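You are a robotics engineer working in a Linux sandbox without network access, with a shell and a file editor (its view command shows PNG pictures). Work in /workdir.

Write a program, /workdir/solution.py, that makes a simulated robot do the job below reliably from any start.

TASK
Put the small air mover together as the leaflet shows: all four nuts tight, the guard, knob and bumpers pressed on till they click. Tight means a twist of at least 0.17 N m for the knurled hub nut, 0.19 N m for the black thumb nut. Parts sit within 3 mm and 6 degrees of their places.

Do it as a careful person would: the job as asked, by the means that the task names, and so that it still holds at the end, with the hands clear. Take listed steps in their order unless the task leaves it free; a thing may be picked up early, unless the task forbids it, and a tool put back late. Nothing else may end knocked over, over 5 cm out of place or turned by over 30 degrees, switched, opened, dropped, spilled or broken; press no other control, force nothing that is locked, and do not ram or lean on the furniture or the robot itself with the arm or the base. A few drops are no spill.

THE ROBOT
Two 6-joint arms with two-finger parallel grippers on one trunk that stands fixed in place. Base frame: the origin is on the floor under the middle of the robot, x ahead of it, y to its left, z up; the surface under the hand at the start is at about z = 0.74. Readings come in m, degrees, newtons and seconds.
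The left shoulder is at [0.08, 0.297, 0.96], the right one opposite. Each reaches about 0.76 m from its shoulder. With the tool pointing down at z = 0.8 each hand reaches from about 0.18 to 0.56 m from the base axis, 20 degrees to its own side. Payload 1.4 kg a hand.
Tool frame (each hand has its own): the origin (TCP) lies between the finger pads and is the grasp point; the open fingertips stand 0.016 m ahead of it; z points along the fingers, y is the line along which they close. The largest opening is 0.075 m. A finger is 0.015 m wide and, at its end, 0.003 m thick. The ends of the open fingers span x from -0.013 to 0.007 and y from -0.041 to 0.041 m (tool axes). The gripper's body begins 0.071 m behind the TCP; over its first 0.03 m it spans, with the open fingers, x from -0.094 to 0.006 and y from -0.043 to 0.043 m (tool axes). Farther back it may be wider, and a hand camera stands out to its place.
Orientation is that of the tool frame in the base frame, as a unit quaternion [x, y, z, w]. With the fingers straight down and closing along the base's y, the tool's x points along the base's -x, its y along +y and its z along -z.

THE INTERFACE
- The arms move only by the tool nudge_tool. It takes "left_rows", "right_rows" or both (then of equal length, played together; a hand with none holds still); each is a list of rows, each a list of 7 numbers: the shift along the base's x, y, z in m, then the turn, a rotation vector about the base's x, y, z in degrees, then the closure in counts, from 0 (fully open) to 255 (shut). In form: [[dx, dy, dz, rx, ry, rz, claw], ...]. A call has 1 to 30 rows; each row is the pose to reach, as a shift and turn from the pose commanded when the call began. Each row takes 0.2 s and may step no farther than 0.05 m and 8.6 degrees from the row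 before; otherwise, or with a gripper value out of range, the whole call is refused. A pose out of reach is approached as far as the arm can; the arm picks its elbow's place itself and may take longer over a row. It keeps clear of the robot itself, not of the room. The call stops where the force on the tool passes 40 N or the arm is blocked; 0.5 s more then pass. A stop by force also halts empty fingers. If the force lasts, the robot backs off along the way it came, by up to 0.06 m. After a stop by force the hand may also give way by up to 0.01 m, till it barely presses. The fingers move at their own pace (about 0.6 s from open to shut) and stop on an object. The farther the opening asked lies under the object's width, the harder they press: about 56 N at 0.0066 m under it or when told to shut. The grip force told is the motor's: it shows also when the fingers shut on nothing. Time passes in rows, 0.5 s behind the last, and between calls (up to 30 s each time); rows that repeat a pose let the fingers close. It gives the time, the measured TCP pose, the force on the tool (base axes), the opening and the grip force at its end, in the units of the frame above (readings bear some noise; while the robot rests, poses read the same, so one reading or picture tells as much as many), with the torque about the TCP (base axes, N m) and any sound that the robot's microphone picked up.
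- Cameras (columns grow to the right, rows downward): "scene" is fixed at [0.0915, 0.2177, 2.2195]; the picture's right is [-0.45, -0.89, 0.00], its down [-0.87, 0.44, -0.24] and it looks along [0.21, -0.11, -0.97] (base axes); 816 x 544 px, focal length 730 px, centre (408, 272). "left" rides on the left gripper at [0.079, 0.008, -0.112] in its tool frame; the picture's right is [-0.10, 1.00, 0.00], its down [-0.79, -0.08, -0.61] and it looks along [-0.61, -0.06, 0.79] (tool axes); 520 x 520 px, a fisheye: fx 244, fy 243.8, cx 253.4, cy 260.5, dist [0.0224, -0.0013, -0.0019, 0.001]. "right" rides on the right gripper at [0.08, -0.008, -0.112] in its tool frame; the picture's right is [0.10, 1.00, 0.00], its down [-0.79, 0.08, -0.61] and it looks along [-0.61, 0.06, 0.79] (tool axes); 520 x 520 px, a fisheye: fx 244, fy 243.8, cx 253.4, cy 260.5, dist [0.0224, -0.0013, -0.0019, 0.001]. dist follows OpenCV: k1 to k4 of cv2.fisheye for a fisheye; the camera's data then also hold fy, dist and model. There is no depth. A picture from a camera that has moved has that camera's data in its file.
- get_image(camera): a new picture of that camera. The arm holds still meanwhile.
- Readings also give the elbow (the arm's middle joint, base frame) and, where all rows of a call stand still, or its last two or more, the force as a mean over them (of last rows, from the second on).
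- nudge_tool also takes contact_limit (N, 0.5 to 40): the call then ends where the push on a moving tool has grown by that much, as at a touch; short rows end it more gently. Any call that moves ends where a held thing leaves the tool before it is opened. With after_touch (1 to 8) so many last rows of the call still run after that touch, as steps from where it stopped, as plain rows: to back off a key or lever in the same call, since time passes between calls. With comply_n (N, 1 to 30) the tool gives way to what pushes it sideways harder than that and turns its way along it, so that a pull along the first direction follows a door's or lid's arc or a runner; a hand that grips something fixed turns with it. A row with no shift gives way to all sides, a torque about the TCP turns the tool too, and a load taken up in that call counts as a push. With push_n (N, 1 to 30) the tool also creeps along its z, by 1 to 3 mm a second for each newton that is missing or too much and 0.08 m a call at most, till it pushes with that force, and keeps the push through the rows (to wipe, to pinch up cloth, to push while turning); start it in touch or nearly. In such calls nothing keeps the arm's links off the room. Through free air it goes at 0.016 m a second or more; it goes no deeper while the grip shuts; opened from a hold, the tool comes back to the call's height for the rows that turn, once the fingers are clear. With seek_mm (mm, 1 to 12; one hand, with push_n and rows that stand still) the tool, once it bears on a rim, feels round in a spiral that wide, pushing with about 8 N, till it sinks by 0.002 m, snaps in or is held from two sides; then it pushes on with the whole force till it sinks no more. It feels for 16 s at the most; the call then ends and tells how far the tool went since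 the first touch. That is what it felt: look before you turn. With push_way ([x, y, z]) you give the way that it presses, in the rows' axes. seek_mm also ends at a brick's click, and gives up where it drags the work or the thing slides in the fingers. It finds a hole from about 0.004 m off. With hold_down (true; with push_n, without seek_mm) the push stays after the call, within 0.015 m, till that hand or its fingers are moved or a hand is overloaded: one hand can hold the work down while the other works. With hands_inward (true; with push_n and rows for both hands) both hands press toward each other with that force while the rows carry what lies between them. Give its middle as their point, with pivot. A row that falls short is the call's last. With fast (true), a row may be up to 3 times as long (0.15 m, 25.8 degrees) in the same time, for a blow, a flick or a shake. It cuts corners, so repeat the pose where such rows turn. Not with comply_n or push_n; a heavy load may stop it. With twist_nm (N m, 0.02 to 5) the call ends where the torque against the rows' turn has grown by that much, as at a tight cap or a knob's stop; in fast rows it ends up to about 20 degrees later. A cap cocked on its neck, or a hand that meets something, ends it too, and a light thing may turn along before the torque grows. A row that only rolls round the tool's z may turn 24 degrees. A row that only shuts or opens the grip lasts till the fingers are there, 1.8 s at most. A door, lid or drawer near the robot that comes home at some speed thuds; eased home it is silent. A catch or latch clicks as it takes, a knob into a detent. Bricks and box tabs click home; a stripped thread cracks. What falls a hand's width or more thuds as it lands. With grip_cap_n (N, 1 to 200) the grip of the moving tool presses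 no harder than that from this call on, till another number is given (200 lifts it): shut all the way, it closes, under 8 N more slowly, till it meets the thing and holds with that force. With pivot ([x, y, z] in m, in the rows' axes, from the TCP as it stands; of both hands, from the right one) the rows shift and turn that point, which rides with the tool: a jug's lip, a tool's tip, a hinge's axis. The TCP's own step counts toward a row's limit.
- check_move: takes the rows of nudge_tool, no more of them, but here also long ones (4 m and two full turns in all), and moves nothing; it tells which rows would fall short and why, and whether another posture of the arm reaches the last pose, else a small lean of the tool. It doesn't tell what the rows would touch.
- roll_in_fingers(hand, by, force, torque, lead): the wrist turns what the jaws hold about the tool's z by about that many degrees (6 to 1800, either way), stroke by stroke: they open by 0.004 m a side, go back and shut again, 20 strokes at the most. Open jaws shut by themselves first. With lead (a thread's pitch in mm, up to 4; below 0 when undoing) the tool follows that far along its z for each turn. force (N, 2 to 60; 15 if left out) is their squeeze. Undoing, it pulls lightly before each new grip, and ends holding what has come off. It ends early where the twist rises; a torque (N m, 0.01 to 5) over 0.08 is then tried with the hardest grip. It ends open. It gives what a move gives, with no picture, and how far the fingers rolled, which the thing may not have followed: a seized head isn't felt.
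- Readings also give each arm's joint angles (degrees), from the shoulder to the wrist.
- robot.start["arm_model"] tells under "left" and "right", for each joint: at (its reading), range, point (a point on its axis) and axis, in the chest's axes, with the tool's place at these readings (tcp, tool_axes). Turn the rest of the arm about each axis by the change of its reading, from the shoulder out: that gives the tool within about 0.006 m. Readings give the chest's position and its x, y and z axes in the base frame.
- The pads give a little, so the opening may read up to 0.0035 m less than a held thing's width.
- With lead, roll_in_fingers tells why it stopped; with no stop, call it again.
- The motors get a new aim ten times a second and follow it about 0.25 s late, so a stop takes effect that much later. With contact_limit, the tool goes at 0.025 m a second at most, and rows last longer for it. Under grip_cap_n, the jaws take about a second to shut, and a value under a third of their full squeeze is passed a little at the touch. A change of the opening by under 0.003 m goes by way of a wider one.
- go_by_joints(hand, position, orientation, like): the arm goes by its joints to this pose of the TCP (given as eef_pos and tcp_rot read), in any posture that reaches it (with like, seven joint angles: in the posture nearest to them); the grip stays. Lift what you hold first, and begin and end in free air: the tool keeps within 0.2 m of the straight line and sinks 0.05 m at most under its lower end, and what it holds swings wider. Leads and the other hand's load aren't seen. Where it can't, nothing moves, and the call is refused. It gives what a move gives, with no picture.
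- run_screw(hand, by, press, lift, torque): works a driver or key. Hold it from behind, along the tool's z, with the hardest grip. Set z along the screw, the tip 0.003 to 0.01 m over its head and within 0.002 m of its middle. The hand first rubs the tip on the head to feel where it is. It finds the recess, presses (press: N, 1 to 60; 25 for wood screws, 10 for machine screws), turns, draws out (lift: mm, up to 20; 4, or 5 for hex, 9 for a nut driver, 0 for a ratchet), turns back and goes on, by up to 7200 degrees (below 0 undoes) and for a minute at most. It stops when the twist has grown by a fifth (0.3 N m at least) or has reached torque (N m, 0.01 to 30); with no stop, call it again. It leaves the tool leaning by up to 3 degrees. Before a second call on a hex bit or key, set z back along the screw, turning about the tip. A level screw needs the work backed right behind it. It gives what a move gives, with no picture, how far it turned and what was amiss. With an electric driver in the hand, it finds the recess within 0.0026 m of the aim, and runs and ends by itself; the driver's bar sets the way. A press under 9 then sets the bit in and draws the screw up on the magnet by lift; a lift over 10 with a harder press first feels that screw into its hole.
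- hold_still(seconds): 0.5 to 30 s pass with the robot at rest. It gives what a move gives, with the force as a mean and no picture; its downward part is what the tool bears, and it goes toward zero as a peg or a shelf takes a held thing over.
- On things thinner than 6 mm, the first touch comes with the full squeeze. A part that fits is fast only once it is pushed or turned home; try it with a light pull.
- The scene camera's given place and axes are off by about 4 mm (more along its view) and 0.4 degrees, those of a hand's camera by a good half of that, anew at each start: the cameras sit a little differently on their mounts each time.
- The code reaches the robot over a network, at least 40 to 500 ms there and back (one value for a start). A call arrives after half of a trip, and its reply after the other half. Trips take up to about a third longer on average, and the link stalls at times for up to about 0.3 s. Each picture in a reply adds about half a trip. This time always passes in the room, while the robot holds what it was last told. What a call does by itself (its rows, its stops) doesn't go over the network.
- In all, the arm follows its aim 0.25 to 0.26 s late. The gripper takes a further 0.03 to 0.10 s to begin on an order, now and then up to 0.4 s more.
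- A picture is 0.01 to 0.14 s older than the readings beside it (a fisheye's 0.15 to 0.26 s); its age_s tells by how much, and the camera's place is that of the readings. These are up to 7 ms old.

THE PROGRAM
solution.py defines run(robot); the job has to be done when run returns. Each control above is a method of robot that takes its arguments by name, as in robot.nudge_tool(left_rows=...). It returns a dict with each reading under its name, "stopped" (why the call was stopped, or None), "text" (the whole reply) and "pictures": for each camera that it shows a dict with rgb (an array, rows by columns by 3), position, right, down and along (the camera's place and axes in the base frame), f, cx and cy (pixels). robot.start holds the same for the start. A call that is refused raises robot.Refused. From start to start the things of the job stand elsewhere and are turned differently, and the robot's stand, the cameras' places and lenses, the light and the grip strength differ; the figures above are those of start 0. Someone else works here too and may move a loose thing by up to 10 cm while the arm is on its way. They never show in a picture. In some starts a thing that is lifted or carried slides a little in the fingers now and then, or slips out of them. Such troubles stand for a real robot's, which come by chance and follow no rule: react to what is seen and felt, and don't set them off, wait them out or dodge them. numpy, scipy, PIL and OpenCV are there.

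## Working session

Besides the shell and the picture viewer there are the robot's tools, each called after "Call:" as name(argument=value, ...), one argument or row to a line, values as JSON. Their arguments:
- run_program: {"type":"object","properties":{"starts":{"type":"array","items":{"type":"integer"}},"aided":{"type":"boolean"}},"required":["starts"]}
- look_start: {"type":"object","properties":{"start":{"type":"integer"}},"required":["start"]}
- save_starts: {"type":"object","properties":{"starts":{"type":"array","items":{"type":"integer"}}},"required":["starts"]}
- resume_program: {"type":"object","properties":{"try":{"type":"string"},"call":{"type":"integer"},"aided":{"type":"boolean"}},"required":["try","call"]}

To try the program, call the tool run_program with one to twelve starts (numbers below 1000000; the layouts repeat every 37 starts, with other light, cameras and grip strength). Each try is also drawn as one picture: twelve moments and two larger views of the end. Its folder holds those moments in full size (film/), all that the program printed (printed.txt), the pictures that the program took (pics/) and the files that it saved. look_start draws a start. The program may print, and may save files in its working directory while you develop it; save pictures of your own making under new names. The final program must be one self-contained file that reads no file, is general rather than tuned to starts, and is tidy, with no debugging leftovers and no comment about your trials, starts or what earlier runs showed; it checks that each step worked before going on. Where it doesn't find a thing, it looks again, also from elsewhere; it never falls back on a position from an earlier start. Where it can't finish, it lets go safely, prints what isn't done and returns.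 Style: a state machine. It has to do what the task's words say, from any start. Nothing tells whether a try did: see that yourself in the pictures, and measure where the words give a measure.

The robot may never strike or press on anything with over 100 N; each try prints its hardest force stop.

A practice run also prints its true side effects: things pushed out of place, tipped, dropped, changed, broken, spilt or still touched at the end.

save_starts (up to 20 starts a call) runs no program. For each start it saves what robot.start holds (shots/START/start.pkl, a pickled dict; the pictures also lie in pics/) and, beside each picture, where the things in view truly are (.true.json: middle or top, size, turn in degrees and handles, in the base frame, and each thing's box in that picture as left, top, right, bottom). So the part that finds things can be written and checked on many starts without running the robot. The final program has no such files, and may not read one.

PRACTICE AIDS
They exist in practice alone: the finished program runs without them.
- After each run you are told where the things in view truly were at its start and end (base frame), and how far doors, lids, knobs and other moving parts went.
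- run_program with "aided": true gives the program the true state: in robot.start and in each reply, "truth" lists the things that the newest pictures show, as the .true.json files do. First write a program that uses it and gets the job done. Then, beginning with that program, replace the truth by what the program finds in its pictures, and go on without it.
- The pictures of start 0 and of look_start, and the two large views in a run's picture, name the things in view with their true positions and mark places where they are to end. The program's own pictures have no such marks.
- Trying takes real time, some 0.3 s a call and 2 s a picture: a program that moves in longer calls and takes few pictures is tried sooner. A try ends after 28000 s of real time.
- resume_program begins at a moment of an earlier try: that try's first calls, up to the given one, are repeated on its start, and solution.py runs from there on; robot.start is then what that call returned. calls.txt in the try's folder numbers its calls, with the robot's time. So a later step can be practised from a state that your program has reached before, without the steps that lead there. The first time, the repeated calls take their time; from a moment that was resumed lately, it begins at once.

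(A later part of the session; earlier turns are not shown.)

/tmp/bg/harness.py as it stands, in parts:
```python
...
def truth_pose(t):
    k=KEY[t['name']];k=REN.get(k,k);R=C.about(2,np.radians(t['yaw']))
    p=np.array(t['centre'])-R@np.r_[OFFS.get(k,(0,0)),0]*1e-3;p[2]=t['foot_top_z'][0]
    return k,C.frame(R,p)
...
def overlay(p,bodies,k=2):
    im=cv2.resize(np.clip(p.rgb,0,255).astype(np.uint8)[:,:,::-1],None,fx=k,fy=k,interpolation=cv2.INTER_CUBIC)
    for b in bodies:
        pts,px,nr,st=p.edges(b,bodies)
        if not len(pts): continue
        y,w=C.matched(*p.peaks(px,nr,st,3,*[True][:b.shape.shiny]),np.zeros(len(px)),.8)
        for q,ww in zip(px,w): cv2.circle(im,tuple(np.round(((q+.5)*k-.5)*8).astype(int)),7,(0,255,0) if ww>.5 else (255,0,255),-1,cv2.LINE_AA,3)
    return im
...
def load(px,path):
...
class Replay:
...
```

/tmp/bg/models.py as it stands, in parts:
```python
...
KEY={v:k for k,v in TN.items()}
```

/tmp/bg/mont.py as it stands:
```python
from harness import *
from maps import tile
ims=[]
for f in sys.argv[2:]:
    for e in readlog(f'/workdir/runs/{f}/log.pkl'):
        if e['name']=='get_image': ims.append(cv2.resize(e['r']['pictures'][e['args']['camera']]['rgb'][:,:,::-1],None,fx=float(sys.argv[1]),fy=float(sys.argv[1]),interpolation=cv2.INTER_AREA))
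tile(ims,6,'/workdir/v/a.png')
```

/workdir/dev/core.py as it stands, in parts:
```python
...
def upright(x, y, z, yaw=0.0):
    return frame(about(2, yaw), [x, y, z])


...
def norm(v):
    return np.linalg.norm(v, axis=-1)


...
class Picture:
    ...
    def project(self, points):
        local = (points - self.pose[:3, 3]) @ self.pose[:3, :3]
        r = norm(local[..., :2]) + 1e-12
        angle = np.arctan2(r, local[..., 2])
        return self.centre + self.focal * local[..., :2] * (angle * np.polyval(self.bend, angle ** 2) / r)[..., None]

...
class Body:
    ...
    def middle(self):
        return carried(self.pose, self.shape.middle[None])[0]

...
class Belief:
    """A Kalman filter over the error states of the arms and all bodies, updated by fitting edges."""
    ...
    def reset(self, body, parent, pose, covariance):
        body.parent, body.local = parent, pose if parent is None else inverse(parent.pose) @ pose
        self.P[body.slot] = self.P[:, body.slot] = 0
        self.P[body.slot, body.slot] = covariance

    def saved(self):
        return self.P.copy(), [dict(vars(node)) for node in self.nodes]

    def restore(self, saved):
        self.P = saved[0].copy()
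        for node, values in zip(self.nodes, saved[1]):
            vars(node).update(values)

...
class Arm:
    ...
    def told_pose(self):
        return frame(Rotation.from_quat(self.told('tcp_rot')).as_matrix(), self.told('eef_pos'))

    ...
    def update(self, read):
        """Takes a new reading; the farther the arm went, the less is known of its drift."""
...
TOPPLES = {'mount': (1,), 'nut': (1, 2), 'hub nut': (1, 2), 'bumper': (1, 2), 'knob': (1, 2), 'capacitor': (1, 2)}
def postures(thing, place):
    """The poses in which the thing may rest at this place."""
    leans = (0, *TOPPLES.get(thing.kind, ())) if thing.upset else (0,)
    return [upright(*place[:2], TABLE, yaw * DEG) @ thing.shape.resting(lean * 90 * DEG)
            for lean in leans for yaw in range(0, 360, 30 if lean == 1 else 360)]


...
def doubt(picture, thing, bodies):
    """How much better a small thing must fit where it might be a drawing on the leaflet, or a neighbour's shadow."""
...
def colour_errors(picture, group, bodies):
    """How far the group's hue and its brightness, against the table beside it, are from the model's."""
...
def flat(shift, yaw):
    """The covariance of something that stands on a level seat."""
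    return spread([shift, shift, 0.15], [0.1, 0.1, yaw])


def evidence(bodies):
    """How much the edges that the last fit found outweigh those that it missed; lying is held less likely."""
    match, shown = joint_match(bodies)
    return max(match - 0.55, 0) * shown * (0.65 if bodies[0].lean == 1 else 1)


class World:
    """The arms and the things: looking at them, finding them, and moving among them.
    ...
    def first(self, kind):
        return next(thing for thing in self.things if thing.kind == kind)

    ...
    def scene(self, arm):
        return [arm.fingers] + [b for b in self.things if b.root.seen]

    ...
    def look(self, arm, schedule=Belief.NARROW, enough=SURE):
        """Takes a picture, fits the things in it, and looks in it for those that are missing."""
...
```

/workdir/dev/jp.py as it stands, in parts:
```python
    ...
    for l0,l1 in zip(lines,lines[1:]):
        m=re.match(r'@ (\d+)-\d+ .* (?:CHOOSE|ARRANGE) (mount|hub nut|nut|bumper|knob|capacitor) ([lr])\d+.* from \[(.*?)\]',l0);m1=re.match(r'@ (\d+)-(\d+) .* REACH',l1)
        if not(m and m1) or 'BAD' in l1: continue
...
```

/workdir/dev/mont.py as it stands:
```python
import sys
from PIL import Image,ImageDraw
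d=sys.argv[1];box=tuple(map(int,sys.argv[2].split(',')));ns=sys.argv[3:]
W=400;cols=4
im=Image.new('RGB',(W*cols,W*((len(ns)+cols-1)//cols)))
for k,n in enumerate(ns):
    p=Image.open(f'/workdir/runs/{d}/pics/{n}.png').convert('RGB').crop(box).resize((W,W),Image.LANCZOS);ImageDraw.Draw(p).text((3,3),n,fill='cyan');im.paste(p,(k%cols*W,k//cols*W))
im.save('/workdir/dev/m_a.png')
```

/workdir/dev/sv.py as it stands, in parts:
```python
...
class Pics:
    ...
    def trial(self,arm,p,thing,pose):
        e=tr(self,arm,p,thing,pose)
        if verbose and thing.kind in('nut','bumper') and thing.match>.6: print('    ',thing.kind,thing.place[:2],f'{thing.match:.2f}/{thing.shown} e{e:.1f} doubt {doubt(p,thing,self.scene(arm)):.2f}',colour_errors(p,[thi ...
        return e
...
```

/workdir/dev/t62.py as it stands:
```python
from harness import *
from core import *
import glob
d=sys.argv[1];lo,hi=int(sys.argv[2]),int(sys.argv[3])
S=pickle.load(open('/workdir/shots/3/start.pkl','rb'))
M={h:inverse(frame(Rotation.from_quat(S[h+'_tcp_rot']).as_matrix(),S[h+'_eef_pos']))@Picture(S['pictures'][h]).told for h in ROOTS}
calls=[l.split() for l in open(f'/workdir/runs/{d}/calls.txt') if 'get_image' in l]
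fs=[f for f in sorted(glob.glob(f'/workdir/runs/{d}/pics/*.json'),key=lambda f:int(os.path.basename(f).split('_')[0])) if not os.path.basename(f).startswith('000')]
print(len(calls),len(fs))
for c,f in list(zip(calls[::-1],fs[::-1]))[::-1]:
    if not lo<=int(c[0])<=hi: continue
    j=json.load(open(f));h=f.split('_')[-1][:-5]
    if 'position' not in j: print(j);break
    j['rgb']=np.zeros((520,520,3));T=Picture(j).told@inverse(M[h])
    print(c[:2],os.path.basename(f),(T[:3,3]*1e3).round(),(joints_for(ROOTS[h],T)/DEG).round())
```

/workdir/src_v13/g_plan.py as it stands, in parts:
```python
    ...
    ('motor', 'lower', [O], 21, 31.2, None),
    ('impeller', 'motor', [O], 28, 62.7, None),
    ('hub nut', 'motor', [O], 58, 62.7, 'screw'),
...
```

```bash
cd /workdir/dev && export OMP_NUM_THREADS=1 OPENBLAS_NUM_THREADS=1 && python t62.py 034_start202 24 62 | cut -c1-100; python t62.py 034_start202 330 660 | awk '{gsub(/[\[\]]/," ")} $7<800' | cut -c1-100; cat > p1.py <<'E'
from sv import *
d='034_start202';R=Pics(d);w=World(R)
for k in range(6): w.look(w.arms[0],Belief.WIDE)
arm=w.arms[0];nut=w.first('hub nut');out=[]
for b in w.things:
    if b.kind in('lower','mount','motor','impeller','hub nut'): b.seen=False
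S=w.belief.saved()
for n in sys.argv[1:]:
    w.belief.restore(S)
    R.k=[os.path.basename(f) for f in R.fs].index(n+'_left.json');arm.reply=dict(arm.reply,left_finger_gap=.0378)
    nut.upset=True;p=w.look(arm,Belief.WIDE)
    print(n,'found',nut.seen,nut.lean,nut.place,f'{nut.match:.2f}/{nut.shown}')
    if not nut.seen: continue
    s=w.belief.saved();res=[]
    for pose in postures(nut,nut.middle):
        e=w.trial(arm,p,nut,pose)
        im=overlay(p,[arm.fingers,nut],5);c=p.project(nut.middle[None])[0]*5
        o=cv2.getRectSubPix(im,(300,300),(float(c[0]),float(c[1])));t=f'l{nut.lean} {nut.match:.2f}/{nut.shown} e{e:.1f}';cv2.putText(o,n+' '+t,(5,15),0,.5,(255,255,0))
        res.append((nut.lean==0,nut.match,t+f' ax{nut.pose[:2,2]}',o));w.belief.restore(s)
    res.sort(key=lambda r:r[:2],reverse=True);print('   ',' | '.join(r[2] for r in res[:5]));out.append(np.hstack([r[3] for r in res[:4]]))
cv2.imwrite('p1.png',np.vstack(out))
E
python p1.py 199 307 309; sed -n 100,330p ../src/g_plan.py | grep -v "^$" | sed -n 1,135p
```

```text
222 222
['24', '43.5'] 030_right.json [ 399. -265.  920.] [ 6. 16. 99. 55. -0.  2.]
['26', '46.5'] 033_right.json [ 348. -501.  917.] [-34.  19.  96.  55.  -0.   3.]
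['28', '52.4'] 036_right.json [357. -39. 789.] [ 39.  47.  83.  50.   1. -17.]
['30', '54.2'] 038_right.json [358. -42. 762.] [ 39.  49.  86.  45.  -0. -17.]
['38', '62.9'] 048_right.json [ 389. -103.  823.] [31. 41. 84. 55.  0. -2.]
['41', '72.2'] 052_left.json [480.   2. 826.] [-35.  55.  58.  49.  -6. -15.]
['43', '74.7'] 054_left.json [478.   2. 779.] [-35.  58.  63.  42.  -6. -15.]
['50', '84.6'] 063_left.json [400. -12. 824.] [-43.  41.  85.  36.   4.   6.]
['52', '89.2'] 065_left.json [395. 389. 794.] [ 15.  31. 108.  34.  -1.   2.]
['54', '91.2'] 068_left.json [394. 391. 758.] [ 15.  36. 111.  26.  -0.   2.]
['58', '97.4'] 073_left.json [489.  70. 815.] [-28.  61.  50.  62.  -0.   2.]
['60', '99.3'] 075_left.json [490.  70. 798.] [-28.  61.  52.  59.  -1.   2.]
222 222
 '335', '405.6'  374_left.json  461.  49. 853.    -36.   51.   60.   72.   -5. -101. 
 '337', '407.4'  376_left.json  455.  55. 856.    -35.   48.   64.   71.   -5. -101. 
 '339', '408.5'  378_left.json  455.  59. 854.    -35.   49.   63.   71.   -5. -101. 
 '343', '412.5'  382_left.json  454.  62. 852.    -35.   49.   64.   71.   -5. -102. 
 '345', '414.0'  384_left.json  460.  61. 854.    -34.   50.   62.   72.   -6. -102. 
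 '347', '415.2'  386_left.json  459.  63. 854.    -34.   50.   62.   73.   -6. -103. 
 '351', '419.1'  390_left.json  460.  65. 852.    -34.   50.   62.   72.   -5. -103. 
 '353', '420.7'  392_left.json  458.  60. 855.    -34.   50.   61.   73.   -7. -102. 
 '355', '421.9'  394_left.json  456.  60. 854.    -34.   50.   61.   74.   -7. -102. 
 '357', '423.1'  397_left.json  455.  58. 853.    -34.   50.   60.   74.   -7. -102. 
 '361', '427.2'  401_left.json  450.  65. 851.    -34.   48.   65.   72.   -7. -102. 
 '363', '428.9'  403_left.json  456.  59. 855.    -34.   50.   60.   74.   -7. -102. 
 '367', '432.9'  407_left.json  457.  61. 852.    -34.   51.   60.   75.   -7. -103. 
 '369', '434.2'  409_left.json  457.  61. 852.    -34.   51.   59.   75.   -8. -103. 
 '374', '444.1'  414_left.json  424. 250. 790.   -6. 39. 97. 41. -3. -0. 
 '380', '450.8'  421_left.json  420. 247. 788.   -7. 38. 98. 40. -4.  0. 
 '382', '452.7'  423_left.json  424. 246. 789.    -9.  35. 103.  35.  -2.  -9. 
 '384', '454.8'  425_left.json  423. 247. 759.    -8.  39. 105.  29.  -2. -10. 
 '388', '460.2'  429_left.json  449.  55. 869.   -30.  49.  59.  68.   6.  52. 
 '390', '462.3'  431_left.json  448.  56. 850.   -30.  50.  62.  65.   6.  52. 
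 '392', '463.6'  433_left.json  450.  56. 850.   -30.  50.  62.  64.   5.  52. 
 '396', '467.8'  437_left.json  444.  64. 849.   -29.  48.  65.  63.   6.  51. 
 '398', '469.6'  440_left.json  451.  58. 852.   -30.  50.  61.  65.   6.  52. 
 '400', '471.1'  442_left.json  447.  55. 851.   -30.  50.  61.  66.   6.  53. 
 '404', '475.1'  446_left.json  451.  54. 851.   -30.  51.  60.  66.   6.  53. 
 '406', '476.5'  448_left.json  449.  54. 853.   -30.  51.  60.  66.   5.  53. 
 '408', '477.8'  450_left.json  450.  55. 855.   -30.  50.  60.  66.   5.  52. 
 '412', '481.9'  454_left.json  449.  58. 853.   -29.  51.  60.  67.   5.  52. 
 '414', '483.3'  456_left.json  449.  55. 855.   -30.  51.  60.  67.   5.  52. 
 '416', '484.6'  458_left.json  447.  54. 854.   -30.  50.  61.  66.   5.  52. 
 '420', '488.6'  462_left.json  447.  49. 852.   -30.  52.  58.  68.   5.  53. 
 '422', '490.2'  464_left.json  446.  52. 853.   -30.  51.  59.  68.   4.  52. 
 '424', '491.5'  466_left.json  449.  55. 858.   -29.  51.  58.  68.   4.  52. 
 '426', '492.9'  468_left.json  446.  56. 853.   -29.  51.  59.  68.   4.  52. 
 '430', '496.7'  473_left.json  446.  57. 852.   -29.  52.  58.  69.   3.  51. 
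 '432', '498.1'  475_left.json  449.  57. 853.   -29.  53.  56.  70.   4.  51. 
 '437', '506.2'  480_left.json  451.  61. 871.   -32.  51.  55.  70.  -5. -29. 
 '439', '508.2'  482_left.json  453.  56. 855.   -33.  53.  55.  67.  -4. -29. 
 '441', '509.4'  484_left.json  452.  56. 852.   -33.  53.  55.  67.  -4. -29. 
 '448', '517.4'  491_left.json  460.  59. 852.   -32.  56.  51.  70.  -5. -30. 
 '450', '518.9'  493_left.json  453.  59. 852.   -33.  53.  55.  67.  -4. -29. 
 '452', '520.1'  495_left.json  453.  56. 854.   -33.  54.  55.  68.  -4. -29. 
 '456', '524.0'  500_left.json  449.  59. 852.   -33.  54.  55.  69.  -4. -29. 
 '458', '525.4'  502_left.json  449.  61. 854.   -33.  53.  55.  69.  -4. -29. 
 '460', '526.6'  504_left.json  450.  63. 854.   -33.  54.  55.  69.  -4. -29. 
 '464', '530.5'  508_left.json  452.  63. 855.   -33.  55.  51.  72.  -3. -29. 
 '466', '531.9'  510_left.json  453.  60. 856.   -33.  56.  50.  72.  -4. -29. 
 '468', '533.4'  512_left.json  452.  59. 855.   -33.  57.  49.  73.  -4. -29. 
 '472', '537.3'  516_left.json  444.  56. 853.   -34.  56.  50.  73.  -3. -28. 
 '474', '538.9'  518_left.json  449.  56. 854.   -33.  58.  47.  75.  -4. -28. 
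 '476', '540.3'  520_left.json  453.  60. 855.   -33.  59.  45.  76.  -3. -29. 
 '480', '544.1'  524_left.json  452.  65. 853.   -33.  58.  46.  76.  -3. -29. 
 '482', '545.5'  526_left.json  452.  62. 855.   -33.  60.  43.  78.  -3. -29. 
 '484', '546.7'  528_left.json  450.  62. 854.   -33.  60.  44.  78.  -3. -29. 
 '486', '547.9'  530_left.json  451.  59. 857.   -33.  61.  41.  79.  -4. -29. 
 '491', '555.3'  536_left.json  427. 246. 791.   -8. 43. 90. 49. -1. -1. 
 '497', '562.0'  542_left.json  424. 248. 792.   -8. 43. 90. 50. -2. -1. 
 '499', '564.0'  544_left.json  423. 247. 791.   -7. 44. 89. 51. -1.  8. 
 '501', '566.0'  546_left.json  425. 248. 757.   -6. 48. 90. 44. -1.  8. 
 '505', '572.4'  550_left.json  449.  56. 864.   -26.  46.  67.  70.  -2. 105. 
 '507', '574.4'  552_left.json  451.  55. 849.   -26.  46.  70.  66.  -2. 105. 
 '511', '578.6'  556_left.json  443.  57. 847.   -26.  45.  73.  64.  -2. 105. 
 '513', '580.4'  559_left.json  450.  55. 852.   -26.  46.  71.  66.  -2. 105. 
 '517', '584.4'  563_left.json  453.  57. 849.   -26.  46.  70.  66.  -1. 105. 
 '519', '585.9'  565_left.json  451.  55. 853.   -26.  45.  71.  65.  -2. 105. 
 '523', '589.9'  569_left.json  450.  57. 852.   -26.  45.  72.  65.  -1. 104. 
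 '525', '591.4'  571_left.json  450.  51. 855.   -27.  45.  71.  65.  -2. 105. 
 '529', '595.6'  575_left.json  455.  52. 850.   -27.  46.  70.  65.  -1. 105. 
 '531', '597.1'  577_left.json  448.  51. 855.   -27.  45.  71.  65.  -2. 105. 
 '535', '601.1'  581_left.json  452.  49. 854.   -27.  45.  71.  64.  -1. 105. 
 '537', '602.6'  583_left.json  449.  51. 855.   -27.  45.  72.  65.  -2. 105. 
 '539', '603.9'  585_left.json  450.  53. 856.   -27.  45.  71.  65.  -1. 105. 
 '545', '616.9'  592_left.json  456.  57. 872.    -36.   48.   61.   75.   -3. -106. 
 '547', '618.9'  594_left.json  454.  56. 854.    -36.   48.   66.   70.   -3. -106. 
 '551', '623.1'  598_left.json  455.  55. 853.    -36.   49.   63.   72.   -2. -105. 
 '553', '624.4'  600_left.json  454.  54. 855.    -36.   48.   64.   72.   -3. -106. 
 '555', '625.7'  602_left.json  453.  57. 855.    -36.   48.   65.   71.   -3. -106. 
 '559', '629.6'  606_left.json  453.  61. 855.    -35.   48.   65.   71.   -3. -106. 
 '561', '631.4'  608_left.json  457.  61. 855.    -35.   49.   63.   73.   -3. -107. 
 '565', '635.4'  612_left.json  460.  63. 853.    -35.   49.   62.   73.   -4. -107. 
 '567', '637.0'  614_left.json  455.  61. 855.    -35.   49.   63.   73.   -4. -106. 
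 '569', '638.2'  616_left.json  454.  57. 856.    -35.   49.   63.   73.   -4. -106. 
 '573', '642.4'  620_left.json  450.  61. 852.    -35.   48.   66.   71.   -4. -106. 
 '575', '643.9'  622_left.json  454.  57. 855.    -35.   50.   61.   74.   -5. -107. 
 '577', '645.1'  624_left.json  455.  59. 854.    -35.   50.   61.   74.   -5. -107. 
 '581', '649.1'  629_left.json  457.  61. 854.    -34.   50.   60.   75.   -6. -107. 
 '583', '650.5'  631_left.json  456.  60. 855.    -34.   51.   59.   76.   -6. -108. 
 '588', '660.4'  636_left.json  423. 251. 788.   -6. 40. 96. 42. -3. -1. 
 '594', '666.9'  642_left.json  422. 250. 794.   -6. 38. 97. 42. -3. -1. 
 '596', '668.8'  644_left.json  440. 253. 790.   -7. 38. 98. 37. -1. -1. 
 '598', '670.9'  646_left.json  437. 249. 757.    -8.  42. 100.  31.  -1.  -1. 
 '603', '677.5'  651_left.json  452.  55. 868.   -31.  50.  57.  66.   4.  29. 
 '605', '679.3'  653_left.json  448.  58. 850.   -30.  49.  63.  62.   3.  28. 
 '607', '680.7'  655_left.json  451.  58. 858.   -30.  50.  61.  63.   3.  28. 
 '611', '684.8'  660_left.json  451.  64. 855.   -30.  48.  65.  60.   3.  27. 
 '613', '686.5'  662_left.json  448.  59. 859.   -30.  49.  61.  63.   3.  28. 
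 '615', '687.7'  664_left.json  447.  56. 857.   -31.  49.  62.  63.   3.  28. 
 '619', '691.8'  668_left.json  446.  56. 860.   -31.  49.  61.  64.   3.  28. 
 '621', '693.3'  670_left.json  447.  56. 861.   -31.  49.  61.  64.   3.  28. 
 '625', '697.4'  674_left.json  450.  55. 860.   -31.  49.  61.  64.   3.  28. 
 '627', '699.0'  676_left.json  444.  57. 862.   -31.  49.  61.  65.   3.  28. 
 '631', '703.2'  680_left.json  445.  52. 861.   -31.  50.  59.  65.   3.  29. 
 '633', '705.0'  682_left.json  443.  56. 864.   -31.  49.  61.  64.   2.  28. 
 '635', '706.2'  684_left.json  443.  59. 865.   -31.  49.  61.  65.   3.  28. 
 '639', '710.2'  688_left.json  443.  58. 863.   -30.  50.  60.  66.   2.  28. 
 '641', '711.7'  690_left.json  445.  58. 865.   -30.  50.  58.  67.   3.  28. 
 '643', '712.9'  692_left.json  445.  59. 864.   -30.  50.  59.  67.   3.  28. 
 '646', '717.7'  695_left.json  418. 248. 800.    -8.  34. 102.  38.  -0.   0. 
 '652', '724.2'  702_left.json  419. 247. 802.    -8.  35. 100.  40.  -1.   0. 
199 found False 0 [ 0.36 -0.05  0.74] 0.00/0
307 found True 1 [0.42 0.24 0.75] 0.78/39
    l0 0.68/39 e0.0 ax[ 0. -0.] | l1 0.78/39 e5.8 ax[ 0.99 -0.11] | l1 0.73/39 e4.5 ax[ 0.95 -0.31] | l2 0.61/39 e0.0 ax[-0. -0.] | l1 0.61/43 e0.0 ax[0.91 0.41]
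309 found True 1 [0.42 0.24 0.75] 0.82/42
    l0 0.47/41 e0.0 ax[0. 0.] | l1 0.82/42 e7.3 ax[ 0.99 -0.13] | l1 0.79/44 e6.8 ax[ 0.98 -0.19] | l1 0.56/43 e0.0 ax[-0.99  0.12] | l2 0.54/41 e0.0 ax[ 0. -0.]
    tilt, side, line = np.broadcast_arrays(tilt, side, line)
    R = pointing((line + side) * DEG, tilt)
    spot = np.stack([*polar(grip.radius, line), 7 * (np.cos(tilt) + np.abs(np.sin(tilt)))], -1) + [*grip.centre, grip.tip]
    return frame(R, spot * MM - R @ PAD)
def crowding(room):
    return np.where(room > 1.5 * MM, 12 * np.exp(-np.abs(room) / (3 * MM)), np.inf)
@functools.lru_cache(None)
def holds(kind, grip):
    """All holds on a part, by tilt, side and line, and how awkward each is in itself."""
    tilt, side, line = np.meshgrid(TILTS, [90, -90] if grip.radius else [90], LINES, indexing='ij')
    poses = hold_pose(grip, tilt, side, line)
    room = SHAPES[kind].distance(carried(poses, gripper_points(grip.opening)).reshape(-1, 3))
    cost = (tilt / DEG - grip.tilt) ** 2 / (20 if grip.tilt else 30) ** 2
    cost += crowding(room.reshape(*tilt.shape, -1).min(-1) + MM)
    return poses, np.where(np.isin(line, grip.lines), cost - cost.min(), np.inf)
def strain(arm, tools, rise):
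    """How awkward these tool poses, and those so much above them, are for the arm's joints."""
    q = arm.joints(tools)
    room = np.minimum(joint_room(q), joint_room(arm.joints(shifted(tools, rise * UP))))
    cost = (q[..., 5] / (110 * DEG)) ** 2 + (45 * DEG / q[..., 2]) ** 5 + 2 * np.exp(-np.abs(room) / (5 * DEG))
    return np.where(room > 0, cost, np.inf)
def tool_costs(world, arm, part, tools, rise):
    """How awkward these tool poses are: for the joints, the hand's room and the camera, or as they have failed."""
    cost = strain(arm, tools, rise)
    usable = np.isfinite(cost)
    if usable.any():
        tools = tools[usable]
        cost[usable] += crowding(world.clearance(tools, part.grip.outline, part))
        cost[usable] += 3 * world.blinded(arm, shifted(tools, (rise - LIFT + HOVER) * UP), part)
        for off in (difference(tools, failed) for failed in world.failures):
            cost[usable] += 4 * np.exp(-norm(off[:, 3:]) / (50 * DEG)) * (norm(off[:, :2]) < 0.03)
    return cost
def hold_costs(world, part, poses, rise, roughly=False):
    """The costs of all holds, by arm, tilt, side and line, for the part standing in these poses."""
    tools, own = holds(part.kind, part.grip)
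    usable = np.isfinite(own)
    tools = poses[..., None, :, :] @ tools[usable]
    table = np.full(poses.shape[:-2] + (2,) + own.shape, np.inf)
    table[..., usable] = own[usable] / 2 + np.stack(
        [strain(arm, tools, rise) if roughly else tool_costs(world, arm, part, tools, rise) for arm in world.arms], -2)
    return table
def alike(table, kind):
    """For each hold, the cost of the best one that the part's symmetry makes equal to it."""
    steps = round(PERIOD.get(kind, 10 * DEG) / (10 * DEG))
    return np.tile(table.reshape(*table.shape[:-1], -1, steps).min(-2), len(LINES) // steps)
def least(table):
    return table.min((-1, -2, -3, -4))
def pick_cost(world, part):
    return least(hold_costs(world, part, part.pose, LIFT))
# ---------------------------------------------------------------- planning
RELAY_COST, HARD_PICK = 3.0, 8.0
# By how many degrees a righting may fall short of a quarter turn, and at what cost: onto a broad base, and a narrow one.
RIGHTINGS = ((0, 0), (10, 0.5), (20, 2), (28, 5)), ((0, 0), (7, 1), (14, 4))
AS_IT_LIES = 90, 12
@dataclass
class Leg:
    """One hand takes one part, by this hold, to this seat."""
    arm: Arm
    part: Body
    grip: Grip
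    hold: np.ndarray
    seat: Seat
    cost: float
    righting: bool = False
    @property
    def overlap(self):
        """How far the fingertips go down beside the part."""
        return min(np.ptp(self.part.shape.points @ self.part.pose[2, :3]) - self.grip.tip * MM, 0.03)
def best_leg(world, part, table, seat):
    index = np.unravel_index(table.argmin(), table.shape)
    return Leg(world.arms[index[0]], part, part.grip, holds(part.kind, part.grip)[0][index[1:]], seat, table[index])
NO_LEG = Leg(None, None, None, None, None, np.inf)
def cheapest(legs):
    return min(legs, key=lambda leg: leg.cost, default=NO_LEG)
def free_poses(world, part, taken=()):
    """Poses in which the part could stand on the table, clear of all else and of these poses of the lower shell."""
    x, y = (np.arange(a, b, 0.035) for a, b in zip(*world.bounds))
    yaws = np.arange(0, PERIOD.get(part.kind, 30 * DEG) - DEG, 30 * DEG)
    poses = np.array([upright(a, b, TABLE, yaw) for a, b, yaw in itertools.product(x, y, yaws)])
    poses = poses[np.min([norm(poses[:, :2, 3] - arm.root[:2]) for arm in world.arms], 0) < 0.6]
    points = carried(poses, part.shape.footprint())
    inside = (points[..., :2] > world.bounds[0] - 5 * MM) & (points[..., :2] < world.bounds[1] + 5 * MM)
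    poses, points = poses[inside.all((1, 2))], points[inside.all((1, 2))]
    others = [b for b in world.things if b is not part] + [Body('lower', CASING, None, T) for T in taken]
    room = np.min([b.distance(points).min(1) for b in others], 0)
    return poses[room > (0.012 if part.shape.radius > 0.05 else 0.028)]
def plan_stop(world, part, take, put=None, taken=()):
    """The best leg to a free place on the table from which the part can be taken on; its cost is that of both legs."""
    def totals(there):
        onward = least(there if put is None else there + put)
        return take + alike(there, part.kind) + onward[..., None, None, None, None] + RELAY_COST
    poses = free_poses(world, part, taken)
    poses = poses[::1 + len(poses) // 200]
    if not len(poses) or not np.isfinite(least(take)):
        return NO_LEG
    way = 2 * norm(poses[:, :3, 3] - part.place)
    order = np.argsort(least(totals(hold_costs(world, part, poses, LIFT, True))) + way)
    return cheapest(best_leg(world, part, totals(hold_costs(world, part, poses[k], LIFT)) + way[k],
                             Seat(part.kind, None, poses[k])) for k in order[:8])
def plan_righting(world, part, taken=()):
    """A leg that tips a toppled part about the line of the jaws, by so much of a quarter turn that it falls the rest.
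    Where no hand can do that, the leg takes the part as it lies to a place where one can.
    """
    shape, lean = part.shape, part.lean * 90 * DEG
    rest = shape.resting(lean)
    waist = carried(rest, min(part.grip.tip * MM + 0.009, shape.high[2] - 0.004) * UP[None])[0] / MM
    across = replace(part.grip, tip=max(waist[2] - 9.5, 2.5), centre=tuple(waist[:2]))
    ways = [(across, line, RIGHTINGS[bool(part.lean == 2 or shape.radius > 0.025)] + (AS_IT_LIES,)) for line in (0, 180)]
    if part.lean == 1:
        ways += [(replace(across, width=shape.high[2] / MM, centre=O), line, (AS_IT_LIES,)) for line in (90, 270)]
    spins = upright(0, 0, 0, np.arange(0, 360, 360 if part.lean == 1 else 15) * DEG)
    spots = free_poses(world, part, taken)
    spots = (spots[::1 + len(spots) // 25, None] @ upright(0, 0, 0, np.arange(0, 360, 30) * DEG)).reshape(-1, 4, 4)
    if not len(spots):
        return NO_LEG
    way = 2 * norm(spots[:, :3, 3] - part.place)
    later = spots @ hold_pose(across, -25 * DEG, 90, 180)
    onward = np.min([tool_costs(world, arm, part, later, LIFT) for arm in world.arms], 0)
    options = []
    for arm, (grip, line, rightings), tilt in itertools.product(world.arms, ways, np.arange(-35, 51, 5) * DEG):
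        hold = inverse(rest) @ hold_pose(grip, tilt, 90, line)
        with imagined(part, grip=grip):
            take = tool_costs(world, arm, part, part.pose @ spins @ hold, LIFT)
        for short, penalty in rightings if np.isfinite(take.min()) else ():
            put = shape.resting(lean - (90 - short) * DEG) @ hold
            drop = max(2 * MM - carried(put, grip.outline)[:, 2].min(), 0)
            tools = shifted(spots @ put, drop * UP)
            cost = take.min() + penalty + (drop / (4 * MM)) ** 2 + way + (onward if short == 90 else 0)
            if drop < 0.008:
                leg = Leg(arm, part, grip, spins[take.argmin()] @ hold, None, (cost + strain(arm, tools, LIFT)).min(), True)
                options.append((leg, cost, tools))
    legs = []
    for leg, cost, tools in sorted(options, key=lambda option: option[0].cost)[:5]:
        cost = cost + tool_costs(world, leg.arm, part, tools, LIFT)
        legs.append(replace(leg, seat=Seat(part.kind, None, tools[cost.argmin()] @ inverse(leg.hold)), cost=cost.min()))
```

View /workdir/dev/p1.png

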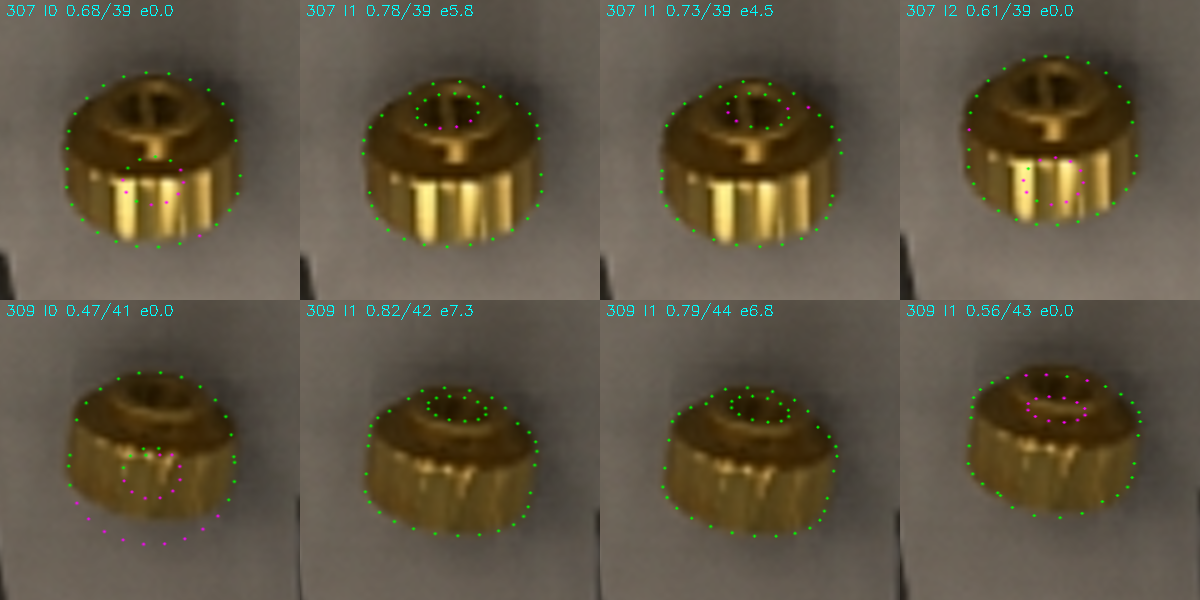

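```bash
cd /workdir/dev && export OMP_NUM_THREADS=1 OPENBLAS_NUM_THREADS=1 && python - <<'E'
s=open('p1.py').read()
s=s.replace("    if not nut.seen: continue\n","""    if not nut.seen:
        at=arm.pose[:3,3]+arm.pose[:3,2]*.009;w.belief.reset(nut,None,upright(*at[:2],TABLE),flat(8,8));nut.seen=True
        w.belief.fit(p,arm.camera,[nut],w.scene(arm),Belief.WIDE);print('  forced',nut.place,nut.match,evidence([nut]))
""").replace("e{e:.1f}'","e{e:.1f}/{evidence([nut]):.1f} d{doubt(p,nut,w.scene(arm)):.2f}'").replace("f' ax{nut.pose[:2,2]}'","f' {colour_errors(p,[nut],w.scene(arm))}'")
open('p1.py','w').write(s)
E
python p1.py 199 421 423 542 544 642 644 | cut -c1-260; python mont.py 034_start202 60,60,460,460 038_right 048_right 052_left 063_left; sed -n 28,40p ../runs/034_start202/calls.txt; sed -n '/^def plan_leg/,/^def way_between/p' ../src/g_plan.py
```

```text
199 found False 0 [ 0.36 -0.05  0.74] 0.00/0
  forced [ 0.33 -0.14  0.74] 0.6958638767530745 5.834555070122978
    l0 0.70/40 e0.0/6.0 d0.08 [0.07 0.01] | l1 0.79/39 e0.0/6.1 d0.09 [0.08 0.08] | l1 0.76/39 e0.0/5.4 d0.09 [0.08 0.08] | l1 0.76/39 e0.0/5.4 d0.10 [0.09 0.09] | l1 0.68/40 e0.0/3.3 d0.09 [0.09 0.11]
421 found True 1 [0.42 0.24 0.75] 0.77/41
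    l0 0.67/42 e0.0/5.0 d0.00 [0.09 0.07] | l1 0.77/40 e5.8/5.8 d0.00 [0.1  0.16] | l1 0.76/41 e5.7/5.7 d0.00 [0.1  0.15] | l2 0.63/42 e0.0/3.4 d0.00 [0.08 0.08] | l1 0.62/41 e0.0/2.0 d0.00 [0.09 0.12]
423 found True 1 [0.42 0.24 0.75] 0.81/39
    l0 0.69/39 e0.0/5.6 d0.00 [0.14 0.12] | l1 0.80/39 e6.4/6.4 d0.00 [0.14 0.18] | l1 0.80/39 e6.2/6.2 d0.00 [0.15 0.19] | l2 0.64/39 e0.0/3.4 d0.00 [0.12 0.09] | l1 0.61/44 e0.0/1.8 d0.00 [0.15 0.25]
542 found True 1 [0.42 0.24 0.75] 0.83/42
    l0 0.48/39 e0.0/0.0 d0.00 [0.14 0.1 ] | l1 0.83/43 e7.9/7.9 d0.00 [0.12 0.16] | l1 0.81/42 e7.1/7.1 d0.00 [0.12 0.16] | l1 0.65/43 e0.0/2.9 d0.00 [0.13 0.17] | l1 0.58/42 e0.0/0.8 d0.00 [0.12 0.13]
544 found True 1 [0.42 0.24 0.75] 0.79/42
    l0 0.46/41 e0.0/0.0 d0.00 [0.14 0.1 ] | l1 0.80/43 e7.0/7.0 d0.00 [0.13 0.17] | l1 0.79/42 e6.5/6.5 d0.00 [0.13 0.17] | l1 0.56/42 e0.0/0.1 d0.00 [0.13 0.17] | l2 0.55/41 e0.0/0.0 d0.00 [0.13 0.11]
642 found True 0 [0.44 0.25 0.74] 0.77/40
    l0 0.76/39 e8.3/8.3 d0.00 [0.17 0.48] | l2 0.76/41 e8.4/8.4 d0.00 [0.16 0.48] | l1 0.66/40 e0.0/3.0 d0.00 [0.23 0.67] | l1 0.66/40 e0.0/2.8 d0.00 [0.23 0.63] | l1 0.60/35 e0.0/1.2 d0.00 [0.14 0.36]
644 found True 0 [0.44 0.25 0.74] 0.78/40
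    l0 0.78/40 e9.1/9.1 d0.00 [0.15 0.37] | l2 0.70/40 e6.0/6.0 d0.00 [0.12 0.37] | l1 0.62/40 e0.0/1.9 d0.00 [0.2  0.58] | l1 0.59/44 e0.0/1.2 d0.00 [0.16 0.48] | l1 0.57/39 e0.0/0.6 d0.00 [0.19 0.58]
28 52.4 s get_image
29 54.2 s nudge_tool
30 54.2 s get_image
31 55.4 s nudge_tool
32 56.4 s nudge_tool
33 57.7 s nudge_tool
34 59.3 s nudge_tool
35 60.1 s nudge_tool
36 61.0 s nudge_tool
37 62.8 s nudge_tool
38 62.9 s get_image
39 67.5 s nudge_tool
40 72.1 s nudge_tool
def plan_leg(world, part, seat):
    """The next leg of the part's way to its seat: straight there, or to a stop where it is gripped anew."""
    if part.lean:
        return plan_righting(world, part)
    take = hold_costs(world, part, part.pose, LIFT)
    fetch = plan_fetch(world, part) if part.kind == 'upper' and least(take) > HARD_PICK else NO_LEG
    if fetch is not NO_LEG:
        return fetch
    grazing = (TILTS[:, None, None] / ((36 if part.kind == 'grille' else 26) * DEG)) ** 4
    put = alike(hold_costs(world, part, seat.pose, seat.approach), part.kind) + grazing
    leg = best_leg(world, part, take + put, seat)
    if leg.cost > (least(take) + least(put) + RELAY_COST + 0.5) and part.kind != 'grille':
        leg = cheapest([leg, plan_stop(world, part, take, put)])
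    return leg


def way_between(start, end):
```

View /workdir/dev/m_a.png

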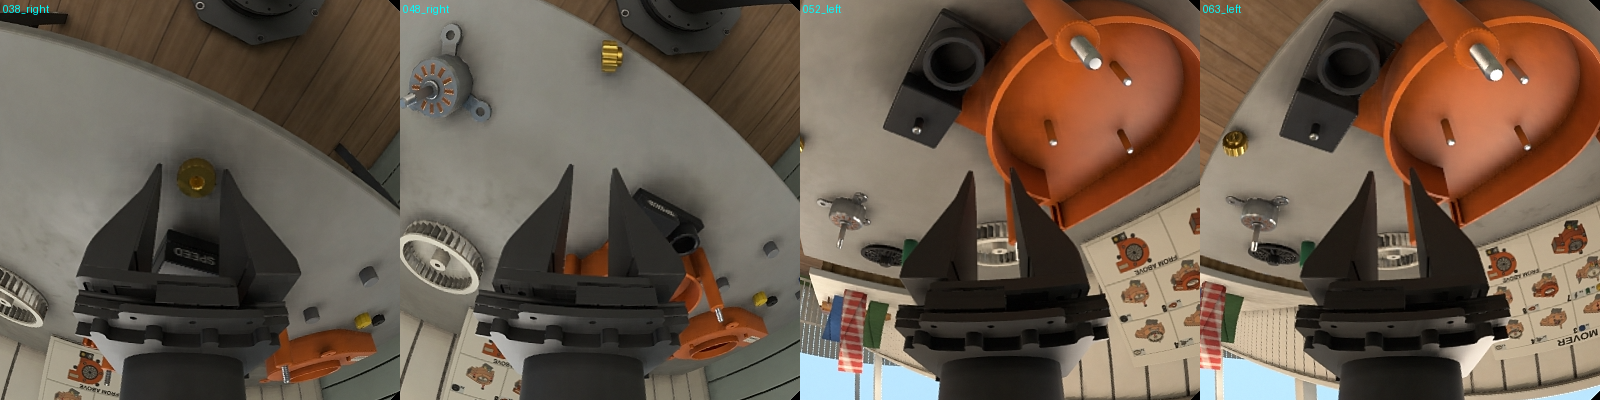

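```bash
cd /workdir/dev && export OMP_NUM_THREADS=1 OPENBLAS_NUM_THREADS=1 && cat > p2.py <<'E'
from harness import *
from core import *
import re,core
core.doubt=lambda *a:0
for d in sys.argv[1:]:
    try: R=Replay(d)
    except Exception as e: continue
    ns=[e['n'] for e in R.L]
    for l in open(f'/workdir/runs/{d}/out.txt'):
        m=re.match(r'@ (\d+)-(\d+) .* REACH',l)
        if not m or 'BAD' in l: continue
        n0,n1=map(int,m.groups());f=f'/workdir/runs/{d}/snap/{n0:04d}.pkl'
        if not os.path.exists(f): continue
        try: A,_=load(R,f)
        except Exception: continue
        w=A.world;w.elusive=set();k=ns.index(n1);arm=w.arms[R.L[k]['args']['camera']=='right']
        arm.reply=R.L[k-1]['r'];R.k=k-1;arm.update(arm.told_pose())
        t=min([b for b in w.things if b.parent is None],key=lambda b:norm((b.place-arm.pose[:3,3])[:2]))
        if t.kind not in TOPPLES: continue
        try: p=w.look(arm)
        except Exception: continue
        if not t.seen: continue
        tr=[x for x in R.L[k]['r'].get('truth') or [] if norm(np.array(x['centre'])-t.middle)<.035 and x['name'] in KEY and truth_pose(x)[0]==t.kind]
        m0,e0,l0=t.match,evidence([t]),t.lean;s=w.belief.saved();best={0:(0,0),1:(0,0),2:(0,0)};t.upset=True
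        for pose in [q for q in postures(t,t.middle) if -0.8-(t.lean!=1)<q[:3,2]@t.pose[:3,2]<.8]:
            e=w.trial(arm,p,t,pose)
            if e: best[t.lean]=max(best[t.lean],(e,t.match))
            w.belief.restore(s)
        print(d,n1,t.kind.replace(' ',''),'true',tr[0]['tilt'] if tr else -1,'lean',l0,f'{m0:.2f} {e0:.1f}',*[f'| {best[j][1]:.2f} {best[j][0]:.1f}' for j in range(3)],flush=True)
E
L=$(cd ../runs; ls -d */log.pkl | cut -d/ -f1 | sort -r | head -44); echo $L
A=$(echo $L | tr ' ' '\n' | awk 'NR%2==0'); B=$(echo $L | tr ' ' '\n' | awk 'NR%2==1')
(timeout 200 python p2.py $A > p2a.txt 2>&1 &) ; timeout 200 python p2.py $B > p2b.txt 2>&1; sleep 2; cat p2a.txt p2b.txt > p2.txt; wc -l p2.txt; echo upright; awk '$7==0 && ($14>$8-0.0 || $15>$9*0.8 || $18>1.1*$9)' p2.txt | head -70; echo lying; awk '$7!=0' p2.txt | head -30
```

```text
037_start202 036_start202 035_start202 028_start98 028_start73 028_start72 028_start71 028_start70 028_start69 028_start60 028_start59 028_start57 028_start35 028_start33 028_start155 024_start87 024_start82 023_start52 021_start26 018_start13 016_start3 016_start12 016_start10 016_start1 014_start9 014_start8 014_start7 014_start6 014_start5 014_start4 014_start3 014_start2 014_start11 014_start10 014_start1 014_start0 012_start1 011_start1 010_start1 009_start1 008_start1 006_start38 005_start5 005_start1
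220 p2.txt
upright
028_start98 815 bumper true 0 lean 0 0.83 7.4 | 0.00 0.0 | 0.81 6.8 | 0.00 0.0
028_start70 25 bumper true 0 lean 0 0.78 6.2 | 0.00 0.0 | 0.75 5.5 | 0.00 0.0
028_start57 707 bumper true -1 lean 0 0.82 7.1 | 0.00 0.0 | 0.78 6.2 | 0.00 0.0
028_start35 635 bumper true 0 lean 0 0.77 4.6 | 0.00 0.0 | 0.77 5.7 | 0.00 0.0
028_start155 731 bumper true 0 lean 0 0.77 5.6 | 0.00 0.0 | 0.74 5.0 | 0.00 0.0
028_start155 746 bumper true 0 lean 0 0.80 6.4 | 0.00 0.0 | 0.77 5.8 | 0.00 0.0
021_start26 419 bumper true -1 lean 0 0.83 5.8 | 0.00 0.0 | 0.79 6.5 | 0.00 0.0
lying
028_start72 676 bumper true -1 lean 1 0.43 0.0 | 0.00 0.0 | 0.00 0.0 | 0.00 0.0
028_start72 690 bumper true -1 lean 1 0.43 0.0 | 0.00 0.0 | 0.00 0.0 | 0.00 0.0
028_start72 716 bumper true -1 lean 1 0.00 0.0 | 0.00 0.0 | 0.00 0.0 | 0.00 0.0
028_start72 737 bumper true -1 lean 1 0.48 0.0 | 0.00 0.0 | 0.00 0.0 | 0.00 0.0
024_start87 35 mount true 90 lean 1 0.83 4.0 | 0.00 0.0 | 0.00 0.0 | 0.00 0.0
024_start87 37 mount true 90 lean 1 0.75 6.7 | 0.00 0.0 | 0.00 0.0 | 0.00 0.0
024_start87 63 hubnut true -1 lean 1 0.76 5.3 | 0.00 0.0 | 0.00 0.0 | 0.00 0.0
024_start87 77 hubnut true -1 lean 2 0.81 11.5 | 0.00 0.0 | 0.00 0.0 | 0.00 0.0
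024_start87 89 hubnut true -1 lean 1 0.79 6.2 | 0.00 0.0 | 0.00 0.0 | 0.00 0.0
024_start87 103 hubnut true -1 lean 2 0.49 0.0 | 0.78 10.0 | 0.00 0.0 | 0.00 0.0
024_start87 117 capacitor true -1 lean 1 0.84 7.9 | 0.00 0.0 | 0.00 0.0 | 0.00 0.0
023_start52 127 knob true 90 lean 1 0.84 5.4 | 0.00 0.0 | 0.00 0.0 | 0.00 0.0
028_start35 653 bumper true 0 lean 1 0.42 0.0 | 0.78 8.0 | 0.70 4.1 | 0.00 0.0
028_start35 691 bumper true -1 lean 1 0.00 0.0 | 0.00 0.0 | 0.00 0.0 | 0.00 0.0
028_start35 712 bumper true -1 lean 1 0.44 0.0 | 0.00 0.0 | 0.00 0.0 | 0.00 0.0
028_start35 734 bumper true -1 lean 1 0.45 0.0 | 0.00 0.0 | 0.00 0.0 | 0.00 0.0
028_start35 749 bumper true 0 lean 1 0.62 2.7 | 0.86 5.5 | 0.70 1.8 | 0.00 0.0
024_start82 36 hubnut true 90 lean 1 0.80 5.0 | 0.00 0.0 | 0.00 0.0 | 0.00 0.0
024_start82 48 hubnut true 180 lean 2 0.84 12.9 | 0.00 0.0 | 0.00 0.0 | 0.00 0.0
024_start82 61 hubnut true 90 lean 1 0.84 4.9 | 0.00 0.0 | 0.00 0.0 | 0.00 0.0
024_start82 92 mount true 90 lean 1 0.85 5.0 | 0.00 0.0 | 0.00 0.0 | 0.00 0.0
```

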